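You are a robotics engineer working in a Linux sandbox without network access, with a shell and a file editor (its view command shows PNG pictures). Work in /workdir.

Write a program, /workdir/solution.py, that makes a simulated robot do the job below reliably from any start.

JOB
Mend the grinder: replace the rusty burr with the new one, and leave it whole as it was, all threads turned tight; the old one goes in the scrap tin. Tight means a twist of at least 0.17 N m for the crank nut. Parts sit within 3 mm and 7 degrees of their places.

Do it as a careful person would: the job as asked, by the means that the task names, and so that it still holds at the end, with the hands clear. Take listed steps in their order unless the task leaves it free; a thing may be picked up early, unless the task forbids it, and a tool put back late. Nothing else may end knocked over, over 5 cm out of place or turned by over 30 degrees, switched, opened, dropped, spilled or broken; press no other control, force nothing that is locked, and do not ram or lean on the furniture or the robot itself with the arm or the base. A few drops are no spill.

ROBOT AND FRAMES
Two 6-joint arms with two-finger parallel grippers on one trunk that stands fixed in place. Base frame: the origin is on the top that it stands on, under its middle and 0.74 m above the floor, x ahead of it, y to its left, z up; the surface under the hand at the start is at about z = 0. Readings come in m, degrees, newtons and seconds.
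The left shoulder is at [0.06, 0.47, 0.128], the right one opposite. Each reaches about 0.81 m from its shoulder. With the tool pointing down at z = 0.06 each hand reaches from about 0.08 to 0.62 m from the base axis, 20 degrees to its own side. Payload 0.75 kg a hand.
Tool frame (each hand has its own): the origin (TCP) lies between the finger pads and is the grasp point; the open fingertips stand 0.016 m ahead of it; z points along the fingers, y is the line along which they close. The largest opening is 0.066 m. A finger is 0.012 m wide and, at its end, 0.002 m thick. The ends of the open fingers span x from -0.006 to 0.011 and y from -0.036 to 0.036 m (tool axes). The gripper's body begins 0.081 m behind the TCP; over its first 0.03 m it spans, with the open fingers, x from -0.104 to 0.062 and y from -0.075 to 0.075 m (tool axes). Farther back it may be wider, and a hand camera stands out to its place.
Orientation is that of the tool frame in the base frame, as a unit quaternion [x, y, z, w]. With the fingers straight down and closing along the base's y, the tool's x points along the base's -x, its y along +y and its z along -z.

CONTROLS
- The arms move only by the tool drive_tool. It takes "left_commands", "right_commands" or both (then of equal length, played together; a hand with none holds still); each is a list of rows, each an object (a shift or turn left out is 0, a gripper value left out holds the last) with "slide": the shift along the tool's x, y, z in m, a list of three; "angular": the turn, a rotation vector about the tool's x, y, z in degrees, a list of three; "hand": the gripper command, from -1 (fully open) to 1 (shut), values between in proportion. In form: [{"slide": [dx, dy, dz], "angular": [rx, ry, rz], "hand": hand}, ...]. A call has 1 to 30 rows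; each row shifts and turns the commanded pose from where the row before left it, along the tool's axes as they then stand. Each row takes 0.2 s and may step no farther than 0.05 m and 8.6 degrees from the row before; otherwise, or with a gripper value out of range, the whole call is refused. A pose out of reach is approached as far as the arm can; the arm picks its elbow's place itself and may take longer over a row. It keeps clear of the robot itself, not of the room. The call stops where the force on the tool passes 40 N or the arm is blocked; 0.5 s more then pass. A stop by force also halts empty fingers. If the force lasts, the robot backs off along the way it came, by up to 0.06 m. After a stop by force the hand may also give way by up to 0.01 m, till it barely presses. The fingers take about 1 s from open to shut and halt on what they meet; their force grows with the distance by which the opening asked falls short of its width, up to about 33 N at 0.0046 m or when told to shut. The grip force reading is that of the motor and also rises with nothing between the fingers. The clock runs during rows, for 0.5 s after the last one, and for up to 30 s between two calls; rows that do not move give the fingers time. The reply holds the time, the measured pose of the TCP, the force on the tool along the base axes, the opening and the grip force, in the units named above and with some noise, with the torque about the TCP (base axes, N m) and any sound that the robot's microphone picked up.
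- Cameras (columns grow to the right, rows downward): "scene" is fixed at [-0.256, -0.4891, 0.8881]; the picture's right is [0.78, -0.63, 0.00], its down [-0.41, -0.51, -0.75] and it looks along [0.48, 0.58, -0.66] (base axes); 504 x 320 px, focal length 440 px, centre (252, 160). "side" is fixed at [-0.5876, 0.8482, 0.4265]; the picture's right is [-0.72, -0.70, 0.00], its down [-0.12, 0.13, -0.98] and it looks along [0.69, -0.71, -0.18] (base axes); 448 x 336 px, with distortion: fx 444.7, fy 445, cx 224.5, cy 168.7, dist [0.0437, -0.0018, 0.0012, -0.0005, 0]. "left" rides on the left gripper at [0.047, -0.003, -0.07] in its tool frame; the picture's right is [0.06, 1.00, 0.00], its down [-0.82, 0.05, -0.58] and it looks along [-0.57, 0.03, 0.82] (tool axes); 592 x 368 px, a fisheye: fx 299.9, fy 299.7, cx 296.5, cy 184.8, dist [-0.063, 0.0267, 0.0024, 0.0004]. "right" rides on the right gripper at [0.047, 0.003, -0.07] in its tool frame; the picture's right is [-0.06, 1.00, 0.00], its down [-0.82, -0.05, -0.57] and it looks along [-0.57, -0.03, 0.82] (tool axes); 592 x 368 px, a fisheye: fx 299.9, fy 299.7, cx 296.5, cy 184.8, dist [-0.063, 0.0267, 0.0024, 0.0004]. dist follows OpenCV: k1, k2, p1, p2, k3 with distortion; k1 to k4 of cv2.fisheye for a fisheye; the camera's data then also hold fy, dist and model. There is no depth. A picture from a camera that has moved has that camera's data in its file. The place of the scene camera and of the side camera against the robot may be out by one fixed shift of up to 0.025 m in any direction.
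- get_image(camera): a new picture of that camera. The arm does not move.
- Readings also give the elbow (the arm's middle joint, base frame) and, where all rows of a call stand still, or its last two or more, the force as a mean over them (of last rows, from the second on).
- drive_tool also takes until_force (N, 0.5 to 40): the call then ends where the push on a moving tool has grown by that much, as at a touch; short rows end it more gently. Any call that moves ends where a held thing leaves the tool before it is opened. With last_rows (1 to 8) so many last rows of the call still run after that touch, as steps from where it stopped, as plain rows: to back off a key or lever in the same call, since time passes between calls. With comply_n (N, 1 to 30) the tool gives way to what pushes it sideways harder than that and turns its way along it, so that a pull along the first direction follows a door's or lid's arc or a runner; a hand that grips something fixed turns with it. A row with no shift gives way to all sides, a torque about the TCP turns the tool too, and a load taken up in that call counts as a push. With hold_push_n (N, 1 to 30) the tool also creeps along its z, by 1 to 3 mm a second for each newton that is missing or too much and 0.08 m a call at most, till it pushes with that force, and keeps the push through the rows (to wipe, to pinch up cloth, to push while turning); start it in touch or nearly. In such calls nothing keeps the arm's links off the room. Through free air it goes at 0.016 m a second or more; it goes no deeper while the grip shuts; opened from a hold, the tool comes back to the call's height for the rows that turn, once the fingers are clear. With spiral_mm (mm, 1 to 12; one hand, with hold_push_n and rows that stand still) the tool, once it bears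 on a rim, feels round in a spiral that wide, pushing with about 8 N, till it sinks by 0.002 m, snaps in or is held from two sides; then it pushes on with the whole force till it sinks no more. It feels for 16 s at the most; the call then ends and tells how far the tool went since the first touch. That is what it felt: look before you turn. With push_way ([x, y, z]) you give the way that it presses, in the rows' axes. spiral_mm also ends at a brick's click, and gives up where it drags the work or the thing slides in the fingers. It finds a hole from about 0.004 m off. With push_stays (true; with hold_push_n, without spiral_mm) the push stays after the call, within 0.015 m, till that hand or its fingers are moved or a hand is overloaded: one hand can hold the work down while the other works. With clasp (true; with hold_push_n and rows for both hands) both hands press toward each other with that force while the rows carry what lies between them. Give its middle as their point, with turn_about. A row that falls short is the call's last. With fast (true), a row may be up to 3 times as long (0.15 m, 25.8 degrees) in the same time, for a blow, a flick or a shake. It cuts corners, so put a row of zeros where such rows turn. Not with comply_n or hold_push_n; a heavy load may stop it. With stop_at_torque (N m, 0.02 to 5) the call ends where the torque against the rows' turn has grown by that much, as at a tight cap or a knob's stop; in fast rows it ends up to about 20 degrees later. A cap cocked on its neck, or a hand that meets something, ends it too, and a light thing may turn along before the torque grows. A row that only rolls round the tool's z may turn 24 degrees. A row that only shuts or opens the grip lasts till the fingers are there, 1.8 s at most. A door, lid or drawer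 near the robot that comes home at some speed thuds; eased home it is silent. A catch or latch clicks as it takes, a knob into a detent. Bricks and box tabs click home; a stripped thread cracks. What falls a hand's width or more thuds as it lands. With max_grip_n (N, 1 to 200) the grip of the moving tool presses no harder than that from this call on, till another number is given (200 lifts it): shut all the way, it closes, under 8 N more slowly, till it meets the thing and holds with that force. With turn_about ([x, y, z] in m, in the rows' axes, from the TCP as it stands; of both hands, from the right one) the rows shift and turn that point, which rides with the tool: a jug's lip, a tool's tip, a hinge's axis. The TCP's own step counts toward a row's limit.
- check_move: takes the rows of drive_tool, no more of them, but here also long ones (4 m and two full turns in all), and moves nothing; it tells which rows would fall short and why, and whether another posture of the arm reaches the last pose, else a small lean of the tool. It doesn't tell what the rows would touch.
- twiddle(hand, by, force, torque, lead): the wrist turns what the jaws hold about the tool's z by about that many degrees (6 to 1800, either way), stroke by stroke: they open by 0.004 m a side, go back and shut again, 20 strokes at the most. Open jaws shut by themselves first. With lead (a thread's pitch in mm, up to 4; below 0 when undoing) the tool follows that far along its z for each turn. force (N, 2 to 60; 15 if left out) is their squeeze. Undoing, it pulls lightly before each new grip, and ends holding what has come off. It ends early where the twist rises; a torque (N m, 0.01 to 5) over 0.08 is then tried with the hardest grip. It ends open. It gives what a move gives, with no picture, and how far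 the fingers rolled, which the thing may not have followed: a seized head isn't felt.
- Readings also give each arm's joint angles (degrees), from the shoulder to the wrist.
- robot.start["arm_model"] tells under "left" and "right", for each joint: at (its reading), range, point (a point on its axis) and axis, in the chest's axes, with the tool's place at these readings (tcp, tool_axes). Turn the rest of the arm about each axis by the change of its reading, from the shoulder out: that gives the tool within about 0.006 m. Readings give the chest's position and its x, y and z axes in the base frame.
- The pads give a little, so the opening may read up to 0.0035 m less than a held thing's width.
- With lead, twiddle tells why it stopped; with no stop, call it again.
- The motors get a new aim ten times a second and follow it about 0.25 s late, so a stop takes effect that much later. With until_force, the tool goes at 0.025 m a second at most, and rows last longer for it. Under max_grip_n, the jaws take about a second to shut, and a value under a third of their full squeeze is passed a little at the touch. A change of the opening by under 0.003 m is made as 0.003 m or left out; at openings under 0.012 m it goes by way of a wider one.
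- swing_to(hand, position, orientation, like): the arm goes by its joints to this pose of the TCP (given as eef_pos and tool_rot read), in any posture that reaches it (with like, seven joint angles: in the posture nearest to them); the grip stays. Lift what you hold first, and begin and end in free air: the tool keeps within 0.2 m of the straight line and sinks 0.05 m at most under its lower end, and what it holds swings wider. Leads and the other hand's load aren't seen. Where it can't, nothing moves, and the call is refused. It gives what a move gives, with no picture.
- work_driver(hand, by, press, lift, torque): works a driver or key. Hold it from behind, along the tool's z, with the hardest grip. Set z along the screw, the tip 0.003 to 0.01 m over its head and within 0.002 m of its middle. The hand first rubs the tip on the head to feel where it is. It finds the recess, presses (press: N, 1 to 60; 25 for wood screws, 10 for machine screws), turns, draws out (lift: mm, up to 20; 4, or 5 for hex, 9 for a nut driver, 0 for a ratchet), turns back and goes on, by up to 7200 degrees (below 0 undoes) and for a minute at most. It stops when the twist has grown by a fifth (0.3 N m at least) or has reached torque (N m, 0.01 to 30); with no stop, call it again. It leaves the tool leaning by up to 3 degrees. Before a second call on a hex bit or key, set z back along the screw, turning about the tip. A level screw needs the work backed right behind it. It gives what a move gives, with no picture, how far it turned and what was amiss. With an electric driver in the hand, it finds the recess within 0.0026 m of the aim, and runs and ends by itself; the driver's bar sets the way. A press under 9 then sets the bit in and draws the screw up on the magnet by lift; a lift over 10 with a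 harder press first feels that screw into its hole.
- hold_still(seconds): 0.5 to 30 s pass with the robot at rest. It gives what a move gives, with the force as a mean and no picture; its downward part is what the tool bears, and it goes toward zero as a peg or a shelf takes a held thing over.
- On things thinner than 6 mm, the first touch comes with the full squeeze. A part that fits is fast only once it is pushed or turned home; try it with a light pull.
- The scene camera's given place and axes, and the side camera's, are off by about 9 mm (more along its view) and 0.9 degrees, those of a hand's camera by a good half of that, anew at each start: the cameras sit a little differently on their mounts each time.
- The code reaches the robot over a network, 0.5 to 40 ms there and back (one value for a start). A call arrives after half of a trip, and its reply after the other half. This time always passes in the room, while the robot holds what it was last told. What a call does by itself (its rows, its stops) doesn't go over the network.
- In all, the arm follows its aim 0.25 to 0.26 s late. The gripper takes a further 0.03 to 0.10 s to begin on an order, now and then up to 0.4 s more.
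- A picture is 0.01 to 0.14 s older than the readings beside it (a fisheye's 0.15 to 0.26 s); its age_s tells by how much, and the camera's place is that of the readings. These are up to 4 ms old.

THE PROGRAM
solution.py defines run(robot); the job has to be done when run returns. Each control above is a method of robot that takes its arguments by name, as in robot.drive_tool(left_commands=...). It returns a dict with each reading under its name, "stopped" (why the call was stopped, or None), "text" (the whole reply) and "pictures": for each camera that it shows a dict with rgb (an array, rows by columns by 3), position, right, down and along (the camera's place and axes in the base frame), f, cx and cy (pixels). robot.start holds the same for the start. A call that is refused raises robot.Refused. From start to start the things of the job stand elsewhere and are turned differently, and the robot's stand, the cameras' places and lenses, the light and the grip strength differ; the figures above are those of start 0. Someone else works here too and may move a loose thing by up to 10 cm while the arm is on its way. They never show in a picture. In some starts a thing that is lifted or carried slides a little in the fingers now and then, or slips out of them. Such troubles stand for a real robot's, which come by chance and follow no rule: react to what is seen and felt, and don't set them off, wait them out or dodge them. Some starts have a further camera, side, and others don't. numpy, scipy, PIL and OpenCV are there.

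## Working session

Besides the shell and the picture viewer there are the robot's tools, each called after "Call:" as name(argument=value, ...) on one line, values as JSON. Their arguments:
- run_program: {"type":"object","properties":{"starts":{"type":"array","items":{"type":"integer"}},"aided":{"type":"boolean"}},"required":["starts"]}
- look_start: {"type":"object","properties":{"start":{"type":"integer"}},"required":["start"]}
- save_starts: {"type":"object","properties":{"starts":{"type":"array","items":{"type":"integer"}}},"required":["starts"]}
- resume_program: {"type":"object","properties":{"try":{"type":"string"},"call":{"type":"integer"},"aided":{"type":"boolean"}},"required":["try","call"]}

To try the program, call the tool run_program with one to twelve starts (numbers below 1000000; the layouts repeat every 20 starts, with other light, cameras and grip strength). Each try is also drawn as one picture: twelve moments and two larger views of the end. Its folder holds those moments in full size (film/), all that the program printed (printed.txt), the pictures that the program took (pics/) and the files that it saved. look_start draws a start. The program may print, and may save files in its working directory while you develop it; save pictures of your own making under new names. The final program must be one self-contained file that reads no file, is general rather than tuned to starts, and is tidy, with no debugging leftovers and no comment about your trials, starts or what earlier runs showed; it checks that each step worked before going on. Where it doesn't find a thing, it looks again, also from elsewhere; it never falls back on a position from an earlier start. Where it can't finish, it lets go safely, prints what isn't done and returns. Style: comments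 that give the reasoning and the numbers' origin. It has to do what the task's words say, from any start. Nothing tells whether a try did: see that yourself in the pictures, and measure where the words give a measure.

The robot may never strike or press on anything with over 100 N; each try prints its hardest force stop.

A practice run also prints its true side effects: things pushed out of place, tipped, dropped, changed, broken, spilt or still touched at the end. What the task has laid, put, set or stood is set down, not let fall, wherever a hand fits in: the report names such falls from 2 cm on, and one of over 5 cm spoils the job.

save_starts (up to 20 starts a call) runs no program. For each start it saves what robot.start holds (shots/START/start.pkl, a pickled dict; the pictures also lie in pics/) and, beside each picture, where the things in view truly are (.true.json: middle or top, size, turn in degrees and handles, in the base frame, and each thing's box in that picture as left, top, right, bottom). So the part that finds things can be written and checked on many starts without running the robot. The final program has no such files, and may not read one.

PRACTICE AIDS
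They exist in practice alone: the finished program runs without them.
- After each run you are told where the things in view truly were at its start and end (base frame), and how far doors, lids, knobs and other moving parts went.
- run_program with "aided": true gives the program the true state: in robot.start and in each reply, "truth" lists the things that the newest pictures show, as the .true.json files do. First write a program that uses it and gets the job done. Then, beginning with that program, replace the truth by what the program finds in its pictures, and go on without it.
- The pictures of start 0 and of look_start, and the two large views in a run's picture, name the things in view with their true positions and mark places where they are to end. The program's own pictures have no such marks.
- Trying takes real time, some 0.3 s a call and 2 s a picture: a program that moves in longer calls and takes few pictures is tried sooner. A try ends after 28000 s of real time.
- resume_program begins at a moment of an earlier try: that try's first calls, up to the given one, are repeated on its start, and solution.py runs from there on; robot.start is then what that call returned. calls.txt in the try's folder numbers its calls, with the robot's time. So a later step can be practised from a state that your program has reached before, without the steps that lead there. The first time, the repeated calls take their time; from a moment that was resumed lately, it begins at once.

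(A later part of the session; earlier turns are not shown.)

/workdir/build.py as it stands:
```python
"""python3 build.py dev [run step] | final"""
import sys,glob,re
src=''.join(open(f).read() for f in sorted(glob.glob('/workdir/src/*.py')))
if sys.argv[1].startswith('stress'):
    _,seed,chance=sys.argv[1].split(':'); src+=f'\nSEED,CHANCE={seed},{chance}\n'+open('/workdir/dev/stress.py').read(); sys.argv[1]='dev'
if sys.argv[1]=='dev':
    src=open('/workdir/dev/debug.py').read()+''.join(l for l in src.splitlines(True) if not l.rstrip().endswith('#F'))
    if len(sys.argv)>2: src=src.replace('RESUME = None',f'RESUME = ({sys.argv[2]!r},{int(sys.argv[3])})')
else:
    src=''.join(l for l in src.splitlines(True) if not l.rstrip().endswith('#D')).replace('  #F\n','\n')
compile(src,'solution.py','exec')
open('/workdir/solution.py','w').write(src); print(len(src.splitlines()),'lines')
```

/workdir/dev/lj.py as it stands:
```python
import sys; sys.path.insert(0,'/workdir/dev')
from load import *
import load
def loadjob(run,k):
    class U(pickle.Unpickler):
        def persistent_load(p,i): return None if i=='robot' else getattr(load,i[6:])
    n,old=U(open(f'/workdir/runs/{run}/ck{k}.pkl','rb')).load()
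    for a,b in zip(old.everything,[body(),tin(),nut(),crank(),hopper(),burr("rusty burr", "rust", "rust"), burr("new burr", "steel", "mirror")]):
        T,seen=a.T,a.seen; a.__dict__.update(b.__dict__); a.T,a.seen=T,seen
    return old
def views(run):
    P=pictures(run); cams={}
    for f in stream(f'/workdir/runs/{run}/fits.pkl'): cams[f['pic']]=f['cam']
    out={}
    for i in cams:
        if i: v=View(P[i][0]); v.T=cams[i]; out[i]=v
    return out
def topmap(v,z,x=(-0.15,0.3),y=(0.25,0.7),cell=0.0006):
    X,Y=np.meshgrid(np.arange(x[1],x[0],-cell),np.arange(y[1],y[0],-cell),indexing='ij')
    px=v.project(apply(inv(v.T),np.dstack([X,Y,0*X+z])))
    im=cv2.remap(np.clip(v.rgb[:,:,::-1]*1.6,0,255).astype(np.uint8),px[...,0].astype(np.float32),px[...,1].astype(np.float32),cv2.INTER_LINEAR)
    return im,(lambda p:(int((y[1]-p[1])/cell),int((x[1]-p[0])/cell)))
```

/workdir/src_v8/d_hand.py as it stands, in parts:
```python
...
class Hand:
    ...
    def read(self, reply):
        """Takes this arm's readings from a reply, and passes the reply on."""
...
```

```bash
cd /workdir && sed -n 1,290p src/g_job.py
```

```text
# ---------------------------------------------------------------- the job

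# The nut's M6 thread: its pitch, and how far the nut rises till it is free.
PITCH, THREAD = 1 * MM, 6 * MM
# The last joint turns 175 degrees either way; some of that is kept for its offset and play.
STROKE = 160 * DEG
# The fingers pass round the nut with 5 mm to spare on each side.
NUT_OPEN = 0.036
# The task's twist for a tight nut, in N m.
TIGHT = 0.17
# Rounds of looking, taking and putting for one part: enough to turn it over and to lose it twice.
TRIES = 12
# A hole is found from 0.7 mm off, so two rings of six tries cover 2.5 mm. Each try is a shift in
# x and y and a turn; that is for the ring-shaped parts, whose own turn is measured less exactly.
PECKS = [(0, 0, 0)] + [
    (*radius * MM * toward(angle * DEG)[:2], turn * (-1) ** i * DEG)
    for radius, first, turn in ((1.1, 60, 0), (1.1, 0, 2), (1.9, 90, 0), (1.9, 30, 4))
    for i, angle in enumerate(range(first, first + 360, 120))]

# A hand and a grip for a part, and where they take it next.
Way = namedtuple("Way", "cost hand grip to")


class Job(Scene):
    """Takes the parts from place to place. Its costs only rank choices: 1 is about as bad as a
    joint near its limit or a hand that leans by 45 degrees."""

    # The twist at which the nut has been felt to come tight; 0 till then.
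    tight = 0.0

    # ------------------------------------------------------------ choosing grips and places

    def effort(self, floors, hand, grip, P, lift):
        """How awkward it is for the open hand to stand round a part at P and to rise by lift."""
        T = P @ grip.T
        if T[2, 2] > -0.3:
            return math.inf
        strain = max(hand.strain(T), hand.strain(raised(T, lift)))
        if strain == math.inf:
            return strain
        least, wanted = self.room.depths(floors, hand, T, hand_points(opening(grip.width)))
        return math.inf if least > 0 else strain + slant(-T[2, 2]) + 25 * np.clip(wanted, 0, 0.04)

    def floors_at(self, part, where):
        """What the hand has to keep above; the grips are made to clear the grinder itself."""
        return self.room.floors(self.things(part, *self.grinder() * (where == "seat")))

    def best_goal(self, floors, hand, part, grip, where):
        """Of the poses in its "seat" or in the "tin" that would do for a part, the handiest."""
        if where == "tin":
            (laying, cost), lift = part.laying(grip, 0.2), 0.05
            poses = [part.lying(self.tin.T[:3, 3] * (1, 1, 0) + TIN_FLOOR * UP,
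                                rot(yaw * DEG * UP) @ laying) for yaw in range(0, 360, 30)]
        else:
            cost, lift = 0, part.clear + 4 * MM
            step = 2 * math.pi if part is self.hopper else part.period or 15 * DEG
            poses = [self.body.T @ upright(0, 0, 0, yaw) for yaw in np.arange(0, 6.2, step)]
        return min(((cost + self.effort(floors, hand, grip, P, lift), P) for P in poses),
                   key=lambda option: option[0])

    def ways(self, part, where):
        """All ways on for a part, the cheapest first, but for what it costs to take it up.
        A stop on the table counts 3, and the more the less upright the part then lies."""
        rescues = [] if self.mounted(part) else part.rescues
        direct = {"table": [], "seat": part.grips, "tin": part.grips + rescues}[where]
        ways, floors = [], self.floors_at(part, where)
        for hand, grip in itertools.product(self.hands, direct):
            cost = self.best_goal(floors, hand, part, grip, where)[0]
            ways.append(Way(grip.cost + cost, hand, grip, where))
        for grip in part.grips + rescues:
            cost = 3 + grip.cost + 2 * part.laying(grip)[1]
            ways += [Way(cost, hand, grip, "table") for hand in self.hands]
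        return sorted((way for way in ways if way.cost < 25), key=lambda way: way.cost)

    def price(self, floors, way, part, P, lift=0.03):
        """What a way costs in all with the part at P. Only a part that stands upright is taken
        exactly enough to go straight to its seat."""
        if way.to == "seat" and tilt_of(P) > 20 * DEG or part.clearance(way.grip, P[2:3, :3]) < 0:
            return math.inf
        return way.cost + self.effort(floors, way.hand, way.grip, P, lift)

    def plan(self, part, where, failures):
        """The best way for a part, and the place on the table that it needs, if any. A hand or
        grip that has failed costs more each time, and so does each further stop on the table."""
        floors, lift = self.floors_at(part, "table"), 0.03
        if self.mounted(part):
            floors, lift = self.floors_at(part, "seat"), part.clear + 4 * MM - self.misfit(part)[2]
        options = [way._replace(cost=self.price(floors, way, part, part.T, lift) + 0.4 * (
            failures[way.hand] + 2 * failures[way.hand, id(way.grip)] + 5 * failures[way.to]))
            for way in self.ways(part, where)]
        roomless = Counter()
        for way in sorted(options, key=lambda way: way.cost):
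            if way.cost == math.inf or way.to == "table" and roomless[way.hand] > 2:
                continue
            say("plan", part.name, where, way.hand.side, round(way.cost, 2), "turn", round(heading_of(way.grip.T) / DEG), "lean", round(180 - tilt_of(way.grip.T) / DEG), way.to, round(tilt_of(part.laying(way.grip)[0]) / DEG))  #D
            if way.to != "table":
                return way, None
            spare = self.parking(way.hand, part, way.grip, where)
            if spare is not None:
                return way, spare
            roomless[way.hand] += 1
        raise Trouble(f"neither hand can move the {part.name} from where it lies")

    def spaces(self, hand, part, grip, where):
        """Poses on the table with room round them from which a part can go on, the best first."""
        floors, laying = self.room.floors(self.things(part)), part.laying(grip)[0]
        taken = self.room.heights(self.things(part)) > 0
        if part is not self.new and not self.mounted(self.new):
            taken |= self.room.within(self.new.centre(), 0.06)
        space = cv2.distanceTransform(np.uint8(~taken), cv2.DIST_L2, 5) * Room.CELL
        ways = self.ways(part, "seat" if where == "table" else where)
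        takers = {way.hand for way in ways if way.to != "table"} or self.hands
        options, facing = [], heading_of(pose(R=laying) @ grip.T)
        for place in self.room.grid[::4, ::4].reshape(-1, 3):
            away = np.linalg.norm(place - self.body.T[:3, 3])
            if away > 0.55 or place[0] < 0.06 or self.room.at(space, place) < 0.04:
                continue
            # It should lie near a hand that can finish its way. Both arms reach only a strip down
            # the middle, so by choice that is kept free for handing over.
            far = min(np.linalg.norm(place - taker.shoulder) for taker in takers)
            remote = 3 * away + 20 * max(0, far - 0.55) + (abs(place[1]) < 0.12)
            for turn in range(-90, 91, 30):
                yaw = hand.bearing(place) + turn * DEG - facing
                P = part.lying(place, rot(yaw * UP) @ laying)
                free = self.room.at(space, part.points(P)).min()
                cost = remote + 20 * max(0, 0.07 - free) + hand.strain(P @ grip.T)
                if free > 0.025 and cost < math.inf:
                    options.append((cost, P))
        # Only the 200 most promising are priced in full. Yet another stop counts double.
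        ways = sorted((way._replace(cost=way.cost + 3 * (way.to == "table")) for way in ways),
                      key=lambda way: way.cost)
        best = []
        for cost, P in sorted(options, key=lambda option: option[0]):
            cost += self.effort(floors, hand, grip, P, 0.08) - hand.strain(P @ grip.T)
            onward = 30.0
            for way in ways if cost < math.inf else ():
                if way.cost >= onward:
                    break
                onward = min(onward, self.price(floors, way, part, P))
            if cost < math.inf:
                best.append((cost + onward, P))
            if len(best) == 200:
                break
        return sorted(best, key=lambda option: option[0])

    def parking(self, hand, part, grip, where):
        """One of the best spaces that is seen to be bare, or None. A load would hide it."""
        options = self.spaces(hand, part, grip, where)
        for _ in range(5):
            if not options:
                break
            least, best = options[0]
            view = None if hand.load else self.look_at(hand, part.centre(best), 0.3)
            if view is None:
                return best
            bare, shown = self.room.bare(view)
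            doubtful = cv2.blur(np.float32(~bare), (9, 9))
            covered = cv2.blur(np.float32(shown & ~bare), (9, 9))
            for cost, P in options:
                if cost < least + 0.6 and self.room.at(doubtful, part.points(P)).max() < 0.1:
                    say("parking", part.name, part.centre(P), round(heading_of(P @ grip.T) / DEG), round(least, 2), round(cost, 2))  #D
                    return P
            options = [(cost, P) for cost, P in options[1:]
                       if self.room.at(covered, part.points(P)).max() < 0.1]
        return None

    # ------------------------------------------------------------ taking

    def backed(self, T, distance):
        """The way out from a grip: straight up, or along the fingers where they lean much."""
        return pose(distance * (UP if T[2, 2] < -0.9 else -T[:3, 2])) @ T

    def reach_for(self, hand, part, grip):
        """Brings the open fingers round a part, looking twice on the way."""
        hand.jaws(OPEN)
        if self.mounted(part):
            self.face_grinder(hand, heading_of(part.T @ grip.T))
            T = self.upright_on_shaft(part) @ grip.T
            self.travel(hand, raised(T, min(0.022, hand.headroom(T))))
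            self.sight(hand, hand.look())
        else:
            T, floors = part.T @ grip.T, self.room.floors(self.things())
            # The camera sees little behind the fingers, so the first look is from farther back.
            views = [T @ pose((0.05, 0, -0.08)), T @ pose((0.02, 0, -0.075))]
            views += [self.backed(T, up) for up in (0.075, 0.11, 0.05)]
            self.travel(hand, min(views, key=lambda V: hand.strain(V) == math.inf or
                                  self.room.depths(floors, hand, V, self.shape(hand))[0] > -5 * MM))
            hand.line(self.aim(hand, part, grip) @ pose(-0.032 * UP))
            T = self.aim(hand, part, grip)
            hand.line(self.backed(T, 0.025))
        if opening(grip.width) < OPEN:
            hand.jaws(opening(grip.width))
        hand.line(self.backed(T, 3 * MM), step=0.007)
        hand.settle(T, within=0.7 * MM, height=1.2)
        say("  at grip", mmdeg(gap(T, hand.T)))  #D

    def aim(self, hand, part, grip):
        """Where the tool has to go for a grip, by a new picture. If that has changed by over
        25 mm or 20 degrees, or leaves the hand no room over the table, it is planned anew."""
        before, part.seen = part.T @ grip.T, False
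        if not self.spot(hand.look(), part):
            raise Setback(f"the {part.name} is not where it was")
        if np.linalg.norm(gap(before, part.T @ grip.T) * np.repeat([1, 0.07], 3)) > 0.025:
            part.seen = False
            raise Setback(f"the {part.name} does not lie as it did")
        if part.clearance(grip, part.T[2:3, :3]) < -2 * MM:
            raise Setback(f"the {part.name} leaves no room for the grip that was chosen")
        return part.T @ grip.T

    def upright_on_shaft(self, part):
        """The pose that the shaft will give a part once the fingers hold it."""
        error = self.misfit(part)
        if self.lies(part) == "seat":
            error[:3] = 0
        return upright(*(self.body.T @ pose(error[:3]))[:3, 3], yaw_of(part.T))

    def lift(self, hand):
        """Straight up till the part is off the shaft or the table; then a look at it."""
        part = hand.load
        P = hand.T @ hand.held
        on_shaft = self.over(self.body, apply(P, part.foot * UP), 0.03)
        rise = part.clear + 8 * MM - P[2, 3] if on_shaft else 0.02 - part.points(P)[:, 2].min()
        if rise > 0:
            T = raised(hand.T, min(rise, hand.headroom(hand.T)))
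            hand.line(T, step=0.005)
            hand.settle(T, within=1.5 * MM, tries=3)
        self.weigh(hand, hand.look())

    # ------------------------------------------------------------ putting

    def height(self, hand, T):
        """How far the tool is above T."""
        return hand.T[2, 3] - T[2, 3]

    def release(self, hand):
        hand.relax()
        hand.let_go()
        hand.line(self.backed(hand.T, min(0.03, hand.headroom(hand.T))), step=0.006)

    def set_down(self, hand, goal):
        """Lowers the part till the arm stops following its command."""
        part = hand.load
        self.travel(hand, raised(goal @ inv(hand.held), 0.035))
        view = hand.look()
        self.weigh(hand, view)
        if self.in_tin(part.centre(goal)):
            if not self.spot(view, self.tin):
                self.locate(self.tin)
            if not self.over(self.tin, part.centre(goal), 0.012):
                raise Setback("the tin has been moved")
        self.lower(hand, goal @ inv(hand.held), 10 * MM)
        self.creep(hand, goal @ inv(hand.held), 2 * MM, -12 * MM)
        say("  down", mmdeg(gap(goal @ inv(hand.held), hand.T)), hand.force)  #D
        self.release(hand)

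    def park(self, hand, where, spare=None):
        """Sets the load down at the spare place; at a new one if it has swung in the fingers."""
        part = hand.load
        if spare is None or part.clearance(hand.grip, spare[2:3, :3]) < -4 * MM:
            spare = self.parking(hand, part, hand.grip, where)
        if spare is None:
            raise Trouble(f"there is no room on the table for the {part.name}")
        self.set_down(hand, spare)

    def lower(self, hand, T, height):
        """Centres the tool over T and takes it straight down to that height above it."""
        if self.height(hand, T) > height + 2 * MM:
            hand.settle(raised(T, self.height(hand, T)), within=1.2 * MM, tries=3)
            hand.line(raised(T, height), step=0.005)

    def creep(self, hand, T, touch, lowest):
        """Sinks toward T's axis till the height lowest, or till the part bears on something, as
        it may near the height touch. A stretched arm then trails its command; a folded one is
        stiffer and shows a push beyond the 3 N that friction reads on the way down.
        From the touch on the hand is not steered, so that a chamfer can lead it."""
        behind, height, push = 0, self.height(hand, T), max(hand.force[2], 3) + 8
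        while (height > lowest and hand.force[2] < push
               and behind < (6 * MM if height < touch + 4 * MM else 15 * MM)):
            drop = MM if 0 < height - touch < 4.5 * MM and not behind else 2 * MM
            sunk = hand.sink(drop, T if height > touch + 1.5 * MM else None)
            behind, height = 0 if sunk > 0.5 * drop else behind + drop - sunk, height - sunk
            say("    creep", mmdeg(gap(T, hand.T)), round(behind / MM, 1), hand.force)  #D
        return height

    def enter(self, hand, goal, touch, lowest, enough):
        """Creeps past the height touch. A part that lands on a rim sticks there, as the wrist is
        too soft to drag it; so it is lifted and tried a little aside. Tells where it went in."""
        for x, y, turn in PECKS:
```

```bash
cd /workdir && sed -n 290,560p src/g_job.py; cat dev/stress.py
```

```text
        for x, y, turn in PECKS:
            aim = pose((x, y, 0)) @ goal @ upright(0, 0, 0, turn if hand.load.marks else 0)
            T = aim @ inv(hand.held)
            if x or y:
                say("    peck", x / MM, y / MM, turn / DEG)  #D
                up = raised(T, touch + 12 * MM)
                hand.line(raised(up, min(0, hand.headroom(up))), step=0.005, touching=True)
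            self.lower(hand, T, touch + 8 * MM)
            height = self.creep(hand, T, touch, lowest)
            if height < enough:
                return aim
            if height > touch + 5 * MM:
                break
        raise Setback(f"the {hand.load.name} does not go on")

    def insert(self, hand, goal):
        """Threads the part onto the shaft and takes it down as far as it goes without turning."""
        part, T = hand.load, goal @ inv(hand.held)
        hover = raised(T, part.clear + 14 * MM)
        self.travel(hand, raised(hover, min(0, hand.headroom(hover))))
        self.lower(hand, T, part.gates[0] + 14 * MM)
        view = hand.look()
        self.sight(hand, view)
        if not self.weigh(hand, view):
            raise Setback(f"the {part.name} is not to be made out in the fingers")
        T = goal @ inv(hand.held)
        say("  over gate", mmdeg(gap(T, hand.T)), versus(part, hand))  #D
        hand.settle(raised(T, self.height(hand, T)), within=1.2 * MM, tries=3)
        for gate in part.gates:
            goal = self.enter(hand, goal, gate, gate - 3.5 * MM, gate - 3.5 * MM)
        seat = THREAD if part is self.nut else 0
        self.enter(hand, goal, seat, seat - 4 * MM, seat + 3 * MM)
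        say("  home", mmdeg(gap(goal @ inv(hand.held), hand.T)), versus(part, hand))  #D

    # ------------------------------------------------------------ the nut

    def centre_on_nut(self, hand, left):
        """The pads hold the nut from 4 mm under to 7 mm over the planned height."""
        place = apply(self.body.T, self.nut.grips[0].T[:3, 3] + (left + MM) * UP)
        hand.settle(pose(place, downward(heading_of(hand.T))), within=1.1 * MM, tries=5)

    def new_bite(self, hand, roll, left):
        """Opens, rolls the wrist back and shuts again on the nut, left above its seat."""
        hand.relax()
        hand.let_go(NUT_OPEN)
        if np.abs(apply(inv(self.body.T), hand.T[:3, 3])[:2]).max() > 3.5 * MM:
            self.centre_on_nut(hand, left)
        hand.roll(roll)
        for higher in (0, 2 * MM, -2 * MM):
            self.centre_on_nut(hand, left + higher)
            hand.jaws(0)
            say("  bite at", round(left / MM, 1), apply(inv(self.body.T), hand.T[:3, 3]) * 1000, hand.width)  #D
            if abs(hand.width - self.nut.grips[0].width) < 1.6 * MM:
                return
            hand.jaws(NUT_OPEN)
        raise Setback("the fingers do not find the nut on the shaft")

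    def stroke(self, hand, to, **options):
        """Turns the nut; tells how far that raised it, and whether the twist ended the stroke."""
        start = hand.q[5]
        stopped = hand.roll(to, **options)
        say("  stroke", round(start / DEG), round(hand.q[5] / DEG), hand.twist, hand.width)  #D
        return PITCH * (hand.q[5] - start) / (2 * math.pi), stopped

    def comes_off(self, hand):
        """A light pull; a longer one if the soft arm made under 11 N of that. A nut that has
        dropped back on its thread's start binds there unless it is turned as it is pulled."""
        start = hand.T
        for pull in (8 * MM, 14 * MM):
            if hand.force[2] > -11:
                hand.line(raised(start, pull), step=0.004, touching=True)
            if pull > 8 * MM and self.height(hand, start) < 3 * MM:
                hand.roll(min(hand.command[5] + 15 * DEG, STROKE), step=5 * DEG)
            say("  pull", self.height(hand, start) * 1000, hand.force)  #D
            if self.height(hand, start) > 3 * MM:
                return True
        return False

    def unscrew(self, hand, grip):
        """A short wrench breaks the nut loose; long strokes follow till a pull lifts it off.
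        On a nut that is still fast the fingers would walk off, so the twist ends a long stroke.
        The wrist's own friction reads about 0.1 N m; six turns take seven strokes."""
        part, self.tight = self.nut, 0.0
        left, roll, fast = max(0, self.misfit(part)[2]), hand.command[5], True
        part.seen = False
        for _ in range(14):
            self.new_bite(hand, roll, min(left, THREAD))
            if fast and left < THREAD / 2:
                self.stroke(hand, roll + 24 * DEG, step=6 * DEG)
            fast = hand.twist < -0.2
            if not fast:
                rise, fast = self.stroke(hand, STROKE, step=12 * DEG, stop_at_torque=0.12)
                left += rise
            if left > (THREAD / 2 if fast else THREAD) and self.comes_off(hand):
                part.T = hand.T @ inv(grip.T)
                return hand.take(part, grip)
            roll = 0 if fast else -STROKE
        raise Setback("the nut does not come off")

    def screw_on(self, hand, left):
        """Strokes till the twist rises, then the last few degrees by feel."""
        idle, self.nut.seen, self.tight = [], False, 0.0
        for _ in range(14):
            rise, stopped = self.stroke(hand, -STROKE, step=8 * DEG, stop_at_torque=0.1)
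            left = max(0, left + rise)
            if not stopped:
                idle.append(hand.twist)
            elif left < 2 * PITCH:
                self.tight = self.tighten(hand, np.median(idle or [0.13]))
            if self.tight:
                return self.release(hand)
            self.new_bite(hand, STROKE, left)
        raise Setback("the nut does not come tight")

    def tighten(self, hand, idle):
        """Small steps from rest, till the twist beyond the wrist's idle friction is half as much
        again as TIGHT; a quarter will do if the fingers can hold no more. Each bite is short, since
        they walk off a nut that no longer turns. Tells the twist if it is enough, else 0."""
        best = 0
        for bite in range(3):
            self.new_bite(hand, (8 - 8 * bite) * DEG, 0)
            twists = [0]
            for _ in range(10):
                hand.roll(hand.command[5] - 2 * DEG)
                twists.append(hand.twist - idle)
                best = max(best, np.mean(twists[-2:]))
                if best > 1.5 * TIGHT:
                    say("  tight", idle, np.array(twists), hand.width)  #D
                    return best
            say("  not tight", idle, np.array(twists), hand.width)  #D
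        return best if best > 1.25 * TIGHT else 0.0

    # ------------------------------------------------------------ the steps

    def done(self, part, where):
        """Whether a part is where it is wanted; the nut has to be tight there as well."""
        return self.lies(part) == where and (self.tight or part is not self.nut or where != "seat")

    def fetch(self, hand, part, grip, where):
        """Takes a part up; but a nut that is wanted on and has its thread is turned home."""
        self.reach_for(hand, part, grip)
        if part is not self.nut or not self.mounted(part):
            hand.take(part, grip)
        elif where == "seat" and self.misfit(part)[2] < THREAD - PITCH:
            left = max(0, self.misfit(part)[2])
            self.new_bite(hand, STROKE, left)
            self.screw_on(hand, left)
        else:
            self.unscrew(hand, grip)

    def deliver(self, hand, where):
        """Takes the load to its "seat" or to the "tin"; onto the table, if its grip is unfit."""
        part = hand.load
        cost, goal = self.best_goal(self.floors_at(part, where), hand, part, hand.grip, where)
        if cost == math.inf:
            self.park(hand, where)
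        elif where == "tin":
            self.set_down(hand, goal)
        else:
            self.insert(hand, goal)
            if part is self.nut:
                self.screw_on(hand, THREAD)
            else:
                self.release(hand)

    def bring(self, part, where):
        """Takes a part to the "table", the "tin" or its "seat", and sees that it is there.
        A delivery that fails is tried once more; then the part is put down and taken anew."""
        hand, way, failures, deliveries = None, None, Counter(), 0
        part.seen &= self.mounted(part)
        for _ in range(TRIES):
            try:
                spare = None
                if not (hand and hand.load):
                    if not part.seen:
                        self.locate(part, hand)
                    if where == "tin" and not self.done(part, where):
                        self.locate(self.tin)
                    if self.done(part, where):
                        return
                    way, spare = self.plan(part, where, failures)
                    hand, deliveries = way.hand, 0 if spare is not None else 2
                    self.fetch(hand, part, way.grip, where)
                if hand.load:
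                    self.lift(hand)
                    deliveries -= 1
                    if deliveries < 0:
                        self.park(hand, where, spare)
                        failures["table"] += 1
                    else:
                        self.deliver(hand, where)
            except Setback as setback:
                print(f"Trying again: {setback}.")
                say("SETBACK", setback)  #D
                part.upset = True
                if way:
                    failures.update([hand, (hand, id(way.grip))])
                if hand and not hand.load:
                    with contextlib.suppress(Setback):
                        self.release(hand)
        raise Trouble(f"the {part.name} could not be brought to the {where}")

    def inspect(self):
        """The nut can jog the parts under it as it clamps them; then they are put on anew."""
        stack = [self.hopper, self.crank, self.nut]
        for attempt in range(3):
            for part in stack:
                self.locate(part, self.nearest(self.body.T[:3, 3]))
            good = list(itertools.takewhile(lambda part: self.done(part, "seat"), stack))
            if good == stack:
                return self.bring(self.old, "tin")
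            if attempt == 2:
                raise Trouble(f"the {stack[len(good)].name} does not stay in its place")
            for part in stack[:len(good):-1]:
                self.bring(part, "table")
            for part in stack[len(good):]:
                self.bring(part, "seat")

    def steps(self):
        """The job in its order: what each step is called, and what does it."""
        return [("find the grinder, the new burr and the tin", self.survey),
                ("take the crank nut off", lambda: self.bring(self.nut, "table")),
                ("take the crank off", lambda: self.bring(self.crank, "table")),
                ("take the hopper off", lambda: self.bring(self.hopper, "table")),
                ("put the rusty burr in the tin", lambda: self.bring(self.old, "tin")),
                ("seat the new burr", lambda: self.bring(self.new, "seat")),
                ("put the hopper back", lambda: self.bring(self.hopper, "seat")),
                ("put the crank back", lambda: self.bring(self.crank, "seat")),
                ("screw the crank nut tight", lambda: self.bring(self.nut, "seat")),
                ("see that all is in its place", self.inspect)]

    def leave(self):
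        """Whatever is still held goes onto the table, or else onto what is below it, and the
        hands go clear."""
        for hand, last in itertools.product(self.hands, (False, False, True)):
            try:
                if hand.load and last:
                    self.creep(hand, hand.T, -hand.T[2, 3], -hand.T[2, 3])
                    self.release(hand)
                elif hand.load:
                    self.lift(hand)
                    self.park(hand, "table")
                self.rest(hand)
            except (Trouble, hand.robot.Refused) as trouble:
                print(f"The {hand.side} hand is not clear yet: {trouble}.")


def run(robot):
    robot = recorded(robot)  #D
    job = Job(robot)  #F
    job, first = resumed(lambda: Job(robot))  #D
    steps = job.steps()
    del steps[:first]  #D
    try:
        while steps:
            say("=====", steps[0][0]); checkpoint(job, 10 - len(steps))  #D
            steps[0][1]()
            steps.pop(0)
        print(f"The grinder is mended; its crank nut is turned to {job.tight:.2f} N m.")
    except (Trouble, robot.Refused) as trouble:
        print(f"Stopped: {trouble}. Not done: {'; '.join(name for name, _ in steps)}.")
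        say("STOPPED", trouble)  #D
    job.leave()
    say("END", len(steps), robot.last["t"])  #D

# ---- forced drops (development only)
import random
_go=Scene.go; _dropped=set(); _rng=random.Random()
def _stress_go(self,hand,goal):
    if hand.load:
        if not _dropped: _rng.seed(repr((SEED,REC.start['left_eef_pos'],REC.start['left_wrist_force']))); _dropped.add(0)
        key=(hand.load.name,self.mounted(self.new))
        if key not in _dropped:
            _dropped.add(key)
            if _rng.random()<CHANCE: REC.drop=_rng.randint(2,14)
    try: _go(self,hand,goal)
    finally: REC.drop=None
Scene.go=_stress_go
def _drive(s,**k):
    side=[n for n in k if n.endswith('_commands')][0]; rows=k[side]; at=s.__dict__.get('drop'); hit=at is not None and len(rows)>at+2
    if hit: k[side]=rows[:at]+[dict(rows[at],hand=-1.0),rows[at+1]]; s.drop=None
    r=Rec.__getattr__(s,'drive_tool')(**k)
    if hit: r['stopped']='the held thing left the tool'; say('  FORCED DROP at',r[side[:-9]+'_eef_pos'])
    return r
Rec.drive_tool=_drive
```

```bash
cd /workdir && rm dev/stress.py && python3 - <<'E'
s=open('build.py').read()
a=s.index("if sys.argv[1].startswith('stress')"); b=s.index("if sys.argv[1]=='dev'")
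open('build.py','w').write(s[:a]+s[b:])
E
grep -n "checkpoint" runs/036_start103/out.txt; grep -n -B12 -A6 "SETBACK" runs/037_start90/out.txt | cut -c1-190 | head -80; python3 build.py dev 036_start103 5; cat dev/debug.py; cat dev/brief.sh
```

```text
4:[2 p0 2s] checkpoint 0 call 2
45:[33 p10 56s] checkpoint 1 call 33
84:[114 p16 234s] checkpoint 2 call 114
103:[151 p22 282s] checkpoint 3 call 151
125:[191 p28 336s] checkpoint 4 call 191
152:[235 p34 398s] checkpoint 5 call 235
55-[471 p12 744s]   down [-0.26  1.21 -6.33  0.03 -0.3   0.02] [ 0.4 -0.4 13.2]
56-[477 p13 750s]     known crank 0.97 116
57-[477 p13 750s]   note crank at [  90.6 -259.9   12.9] yaw 84.5 tilt 89.0 | truth@477 [  97. -257.   12.] yaw 81.0 tilt 90
58-[477 p13 750s] plan crank seat right 9.96 turn 0 lean 45 table 0
59-[480 p14 757s] parking crank [0.41 0.12 0.02] 59 2.16 2.16
60-[484 p15 764s]     known crank 0.95 100
61-[484 p15 764s]   note crank at [  90.4 -259.5   12.8] yaw 81.9 tilt 89.4 | truth@484 [  97. -257.   12.] yaw 81.0 tilt 90
62-[487 p16 766s]     known crank 0.82 141
63-[487 p16 766s]   note crank at [  89.9 -260.    11.9] yaw 80.6 tilt 89.7 | truth@487 [  97. -257.   12.] yaw 81.0 tilt 90
64-[492 p16 772s]   at grip [ 0.35 -0.61  0.22 -0.03  0.06  0.02]
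65-[496 p17 776s]   weigh crank [-0.89 -0.25  1.53  1.14  2.06  0.38] 0.89 159
66-[497 p17 778s]   stopped: stopped in row 7 (right hand): the held thing left the tool; the commanded pose is now the measured one
67:[499 p17 780s] SETBACK the crank slipped out of the fingers
68-[505 p18 788s]     known crank 0.05 5
69-[505 p18 788s]     blob [ 0.11 -0.21  0.03] 0.95 80 0
70-[505 p18 788s]     blob [0.26 0.2  0.03] 0.51 21 89
71-[505 p18 788s]     blob [ 0.27 -0.09  0.03] 0.5 7 81
72-[505 p18 788s]     blob [ 0.18 -0.09  0.03] 0.4 6 75
73-[505 p18 788s]   note crank at [  73.1 -223.7   18.5] yaw 111.4 tilt 0.0 | truth@505 [  81. -222.   20.] yaw 111.0 tilt 0
2233 lines
# ---- development helpers, prepended to the development build only
import pickle, os, sys, time, json
import numpy as np
np.set_printoptions(suppress=True, precision=2, linewidth=220)
RESUME = None
class Rec:
    def __init__(s, robot):
        s.robot=robot; s.start=robot.start; s.Refused=robot.Refused; s.n=0; s.f=open('out.txt','w'); s.last=robot.start
        s.truth={}; s.log=open('log.pkl','wb'); s.pics=0; s.fits=open('fits.pkl','wb'); s.t0=time.time()
        s.keep('start',{},robot.start)
    def keep(s,n,k,r):
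        for t in r.get('truth') or []:
            if 'centre' in t or 'top' in t: s.truth[t['name']]=dict(t,call=s.n)
        if 't' in r: s.last=r
        pickle.dump((n,k,r),s.log); s.log.flush()
    def __getattr__(s,n):
        def f(**k):
            r=getattr(s.robot,n)(**k); s.n+=1
            if n=='get_image': s.pics+=1
            s.keep(n,k,r)
            if r.get('stopped'): say('  stopped:',r['stopped'][:110])
            for l in r.get('text','').split('\n'):
                if 'sound' in l.lower() or 'heard' in l.lower(): say('  ',l[:150])
            return r
        return f
REC=None
def recorded(robot):
    global REC
    REC=Rec(robot); return REC
def say(*a):
    if REC is None: print(*a)
    else: print(f'[{REC.n} p{REC.pics} {REC.last.get("t",0):.0f}s]',*a,file=REC.f,flush=True)
def mmdeg(g): return np.r_[g[:3]*1000,g[3:]/DEG]
NAMES={'grinder':'grinder hopper','crank':'grinder crank','hopper':'grinder hopper'}
def versus(thing,hand=None):
    T=thing.T if hand is None else hand.T@hand.held
    m=(T@thing.middle)[:3,3]
    s=f'at {np.round(m*1000,1)} yaw {yaw_of(T)/DEG:.1f} tilt {tilt_of(T)/DEG:.1f}'
    t=REC and REC.truth.get(NAMES.get(thing.name,thing.name))
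    if t: s+=f' | truth@{t["call"]} {np.array(t.get("centre",t.get("top")))*1000} yaw {t.get("yaw",0)+90} tilt {t.get("tilt")}'
    return s
def trace(view,thing,solids,hiding,guess,found):
    if REC is None: return
    if not hasattr(view,'n'): view.n=REC.pics
    e=outline(view,solids,found.T,hiding,4) if found.count else outline(view,solids,inv(view.T)@guess,hiding,4)
    g=np.zeros(0,bool)
    if len(e.pixels):
        off,sure=find_edges(view,e,2); g=(sure>0)&(np.abs(off)<1.2)
    pickle.dump(dict(pic=view.n,call=REC.n,name=thing.name,px=e.pixels,good=g,share=found.share,count=found.count,T=found.T,guess=inv(view.T)@guess,cam=view.T),REC.fits); REC.fits.flush()
def checkpoint(job,k):
    class P(pickle.Pickler):
        def persistent_id(p,o):
            if o is REC: return 'robot'
            if isinstance(o,type) and globals().get(o.__name__) is o: return 'class:'+o.__name__
    P(open(f'ck{k}.pkl','wb')).dump((REC.n,job)); say('checkpoint',k,'call',REC.n)
def resumed(make):
    if not RESUME: return make(),0
    class U(pickle.Unpickler):
        def persistent_load(p,i): return REC if i=='robot' else globals()[i[6:]]
    REC.n,old=U(open(f'/workdir/runs/{RESUME[0]}/ck{RESUME[1]}.pkl','rb')).load()
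    for a,b in zip(old.everything,[body(),tin(),nut(),crank(),hopper(),burr("rusty burr", "rust", "rust"), burr("new burr", "steel", "mirror")]):
        T,seen,upset=a.T,a.seen,getattr(a,'upset',False); a.__dict__.update(b.__dict__); a.T,a.seen,a.upset=T,seen,upset
    return old,RESUME[1]
#!/bin/bash
# brief.sh NNN : one summary block per start
for d in /workdir/runs/$1_*; do echo "== $(basename $d) $(tail -1 $d/out.txt | cut -c1-60) pecks $(grep -c ' peck ' $d/out.txt) asbefore $(grep -c 'as before' $d/out.txt)"; grep -E "SETBACK|STOPPED|not tight|not weighed" $d/out.txt | cut -c1-150; done
```

Call:
resume_program(try="036_start103", call=235, aided=true)

```text
start 103: the program ran to its end; ended at 437 s after 28 calls; force stops 0; side effects: none; picture: runs/038_start103/film.png
truly, at the start (base frame, m): new burr middle [0.124, -0.052, 0.011], turned -66.0 degrees; grinder hopper middle [0.195, 0.1, 0.138], turned -90.0 degrees; grinder crank middle [0.195, 0.058, 0.189], turned -90.0 degrees; crank nut middle [0.195, 0.1, 0.188], turned -90.0 degrees; rusty burr middle [0.195, 0.1, 0.108], turned -90.0 degrees; scrap tin top [0.121, -0.204, 0.004], turned -119.0 degrees; leaflet middle [0.402, -0.009, 0.133], turned -91.0 degrees; grinder drawer middle [0.177, 0.1, 0.028], slid to 0.0 (shut 0.0, open 0.065)
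truly, at the end (base frame, m): new burr middle [0.083, -0.003, 0.011], turned 178.0 degrees; grinder hopper middle [0.355, 0.334, 0.031], turned -25.0 degrees; grinder crank middle [0.07, 0.216, 0.02], turned -118.0 degrees; crank nut middle [0.231, 0.276, 0.007], turned 28.0 degrees; rusty burr middle [0.119, -0.203, 0.015], turned -92.0 degrees; scrap tin top [0.121, -0.204, 0.004], turned -119.0 degrees; scrap tin middle [0.121, -0.204, 0.013], turned -119.0 degrees
truly, parts that move: grinder drawer slides from 0 (shut) to 65 (open) mm: 0 at the start, 0 to 0 on the way, 0 at the end
Trying again: the new burr slipped out of the fingers.
Stopped: neither hand can move the new burr from where it lies. Not done: seat the new burr; put the hopper back; put the crank back; screw the crank nut tight; see that all is in its place.
```

```bash
cd /workdir && cut -c1-200 runs/038_start103/out.txt; cut -c1-200 runs/036_start103/out.txt | sed -n 152,185p
```

```text
[235 p0 398s] ===== seat the new burr
[235 p0 398s] checkpoint 5 call 235
[238 p1 401s]     known new burr 0.81 140
[238 p1 401s]   note new burr at [124.6 -46.4  10.7] yaw 24.8 tilt 0.0 | truth@238 [124. -52.  11.] yaw 24.0 tilt 0
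[238 p1 401s] plan new burr seat right 2.11 turn 75 lean 24 seat 0
[242 p2 406s]     known new burr 0.95 145
[242 p2 406s]   note new burr at [125.6 -45.9   9.9] yaw 23.9 tilt 0.0 | truth@242 [124. -52.  11.] yaw 24.0 tilt 0
[245 p3 409s]     known new burr 0.9 207
[245 p3 409s]   note new burr at [125.  -46.7  10.4] yaw 23.9 tilt 0.0 | truth@245 [124. -52.  11.] yaw 24.0 tilt 0
[248 p3 412s]   at grip [-0.57  0.31  0.53  0.05 -0.17  0.02]
[253 p4 417s]   weigh new burr [-0.28 -0.12 -1.03  0.09  0.86 -0.34] 0.83 220
[254 p4 420s]   stopped: stopped in row 8 (right hand): the held thing left the tool; the commanded pose is now the measured one
[254 p4 420s]    heard: thud
[256 p4 422s] SETBACK the new burr slipped out of the fingers
[262 p5 431s]     known new burr 0.39 41
[262 p5 431s]     blob [0.08 0.01 0.01] 0.83 67 180
[262 p5 431s]   note new burr at [84.3  1.4  9.5] yaw 90.0 tilt 180.0 | truth@262 [83. -3. 11.] yaw 268.0 tilt 180
[262 p5 431s] STOPPED neither hand can move the new burr from where it lies
[263 p5 437s] END 5 437.4
[235 p34 398s] checkpoint 5 call 235
[238 p35 404s]     known new burr 0.9 149
[238 p35 404s]   note new burr at [124.4 -45.7  10.4] yaw 25.4 tilt 0.0
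[238 p35 404s] plan new burr seat right 2.11 turn 75 lean 24 seat 0
[242 p36 409s]     known new burr 0.95 146
[242 p36 409s]   note new burr at [125.6 -46.    9.9] yaw 24.3 tilt 0.0
[245 p37 412s]     known new burr 0.9 206
[245 p37 412s]   note new burr at [125.1 -46.3  10.4] yaw 23.6 tilt 0.0
[250 p37 418s]   at grip [-0.22 -0.09 -1.06 -0.27 -0.27  0.27]
[255 p38 423s]   weigh new burr [ 0.65 -0.11 -1.17  0.4   0.89  0.2 ] 0.84 222
[256 p38 426s]   stopped: stopped in row 8 (right hand): the held thing left the tool; the commanded pose is now the measured one
[258 p38 428s] SETBACK the new burr slipped out of the fingers
[264 p39 436s]     known new burr 0.42 41
[264 p39 436s]     blob [0.24 0.27 0.01] 0.0 0 0
[264 p39 436s]     blob [ 0.14 -0.03  0.01] 0.49 32 90
[267 p40 441s]     known new burr 0.37 45
[270 p41 447s]     known new burr 0.46 45
[270 p41 447s]     blob [ 0.13 -0.03  0.01] 0.47 40 90
[273 p42 453s]     known new burr 0.33 26
[273 p42 453s]     blob [ 0.14 -0.03  0.01] 0.53 31 95
[277 p43 464s]     known new burr 0.62 42
[277 p43 464s]     blob [ 0.14 -0.07  0.01] 0.62 38 90
[281 p44 474s]     known new burr 0.44 35
[281 p44 474s]     blob [ 0.13 -0.03  0.01] 0.54 42 0
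[286 p45 488s]     known new burr 0.0 0
[291 p46 501s]     known new burr 0.55 29
[291 p46 501s]     blob [ 0.14 -0.01  0.01] 0.6 24 90
[294 p47 506s]     known new burr 0.0 0
[294 p47 506s]     blob [0.31 0.07 0.01] 0.62 24 90
[298 p48 516s]     known new burr 0.54 20
[298 p48 516s]     blob [0.02 0.4  0.01] 0.4 21 99
[298 p48 516s]     blob [ 0.11 -0.09  0.01] 0.67 20 90
[298 p48 516s]     blob [-0.14  0.46  0.01] 0.43 16 90
[301 p49 522s]     known new burr 0.0 0
```

View /workdir/runs/038_start103/film.png

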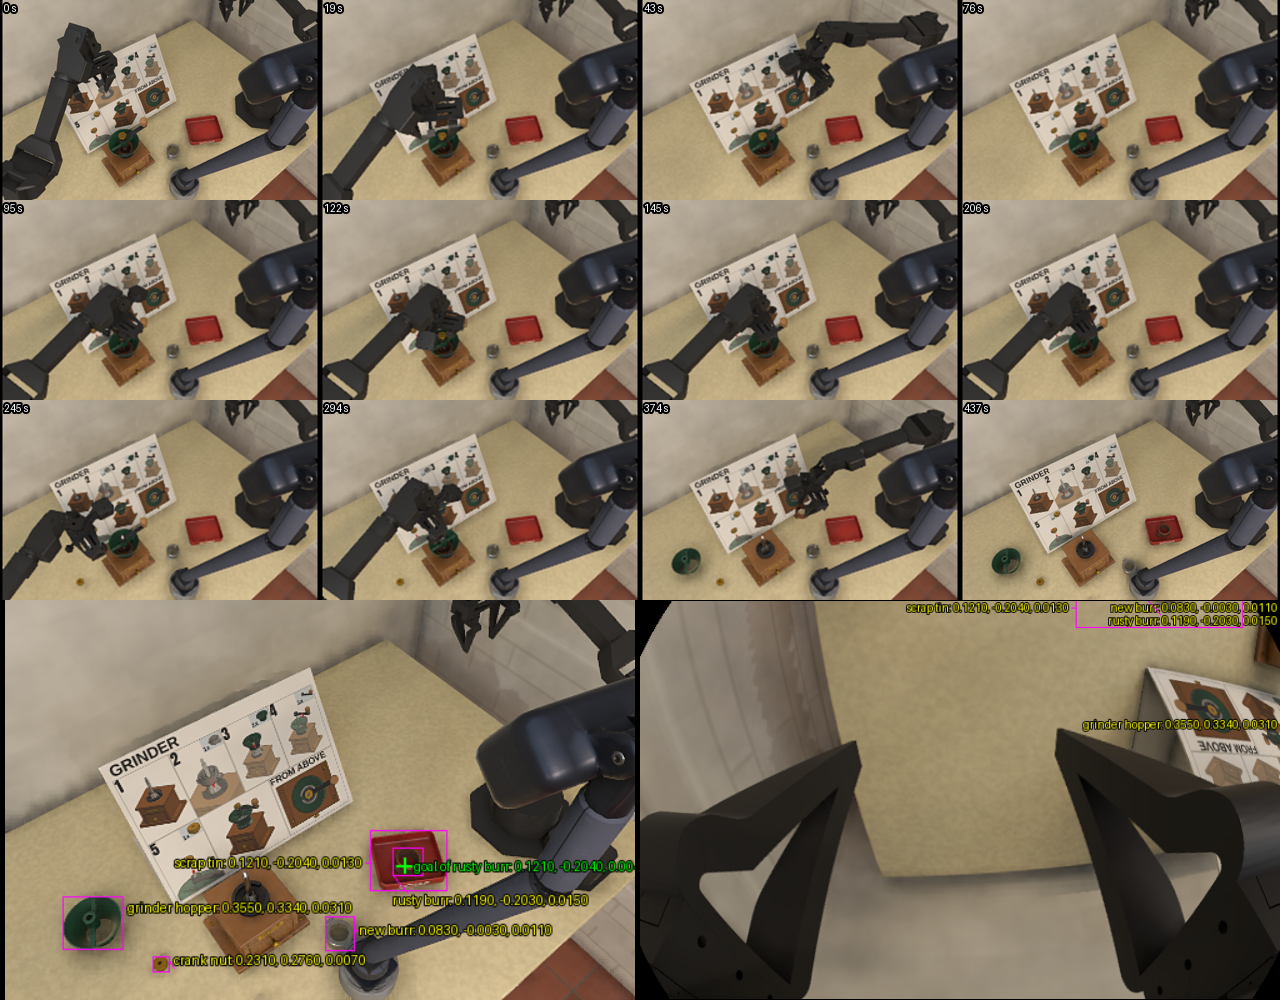

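```bash
cd /workdir && cat dev/plansim.py | head -70; ls shots | head -30; ls shots/0 shots/0/pics; ls runs/038_start103 runs/038_start103/pics | head -50
```

```text
"""plansim.py seed0 n : runs the planner alone, with things shifted and tumbled at random"""
import sys,time; sys.path.insert(0,'/workdir/dev')
from lj import *
import load, os
load.say=lambda *a:None
runs={}
for d in sorted(glob.glob('/workdir/runs/03[0-4]*/ck1.pkl')):
    r=d.split('/')[-2]
    if os.path.exists(d.replace('ck1','ck0')): runs[int(r.split('start')[1])%20]=r
def free(job,thing,T):
    h=job.room.heights(job.things(thing))>0
    h=cv2.dilate(np.uint8(h),np.ones((5,5),np.uint8))
    pts=thing.points(T); pts=np.vstack([pts,(pts+pts.mean(0))/2])
    return not job.room.at(h,pts).any() and pts[:,0].min()>0.0
def shift(job,thing,rng):
    for _ in range(30):
        T=pose(rng.uniform(0.04,0.1)*toward(rng.uniform(0,7)))@thing.T
        if free(job,thing,T): thing.T=T; return
def tumble(job,part,near,rng):
    for _ in range(60):
        R=rot(rng.uniform(0,7)*UP)@part.layings[rng.integers(len(part.layings))]
        T=part.lying(near*(1,1,0)+rng.uniform(0,0.13)*toward(rng.uniform(0,7)),R)
        if free(job,part,T): part.T=T; return True
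def routed(job,hand,start,goal,points,but=()):
    q=hand.ik(start,hand.q) 
    if q is None: return True
    keep=hand.q; hand.q=q
    ok=job.room.route(job.room.floors(job.things(*but)),hand,goal,points) is not None
    hand.q=keep; return ok
def sim(seed):
    rng=np.random.default_rng(seed); job=loadjob(runs[seed%20],1); log=[]
    job.parking=lambda hand,part,grip,where: next((P for _,P in job.spaces(hand,part,grip,where)),None)
    steps=[(job.nut,'table'),(job.crank,'table'),(job.hopper,'table'),(job.old,'tin'),(job.new,'seat'),(job.hopper,'seat'),(job.crank,'seat'),(job.nut,'seat')]
    mv,slip=rng.integers(3,8),rng.integers(0,12)
    for k,(part,where) in enumerate(steps):
        if k==mv and seed>=20: shift(job,job.tin if k==3 else part,rng)
        if k==slip and seed>=20 and tumble(job,part,job.body.T[:3,3] if rng.random()<.5 else part.centre(),rng): log.append(f'[{part.name} tumbled {tilt_of(part.T)/DEG:.0f}]')
        failures=Counter()
        for n in range(8):
            if job.lies(part)==where: break
            try: way,spare=job.plan(part,where,failures)
            except Trouble as t: return 'FAIL '+str(t)+f' {part.centre()} tilt {tilt_of(part.T)/DEG:.0f}',log
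            if spare is not None: part.T=spare; failures['table']+=1
            else: part.T=job.best_goal(job.floors_at(part,where),way.hand,part,way.grip,where)[1]
            log.append(f'{part.name[:3]}:{way.hand.side[0]}{way.cost:.1f}'+(f'({part.centre()[0]:.2f},{part.centre()[1]:.2f})' if spare is not None else '!'))
        else: return 'LOOP '+part.name,log
    return 'ok',log
for seed in range(int(sys.argv[1]),int(sys.argv[2])):
    t=time.time(); r,log=sim(seed); print(seed,r,f'{time.time()-t:.0f}s',' '.join(log),flush=True)
0
1
10
11
12
13
14
15
16
17
18
19
2
3
4
5
6
7
8
9
shots/0:
pics
start.pkl

shots/0/pics:
000_left.json
000_left.png
000_left.true.json
000_right.json
000_right.png
000_right.true.json
000_scene.json
000_scene.png
000_scene.true.json
000_side.json
000_side.png
000_side.true.json
runs/038_start103:
calls.txt
ck5.pkl
film
film.png
fits.pkl
log.pkl
out.txt
pics
printed.txt
solution.py

runs/038_start103/pics:
271_right.json
271_right.png
274_right.json
274_right.png
278_right.json
278_right.png
281_right.json
281_right.png
290_right.json
290_right.png
299_right.json
299_right.png
```

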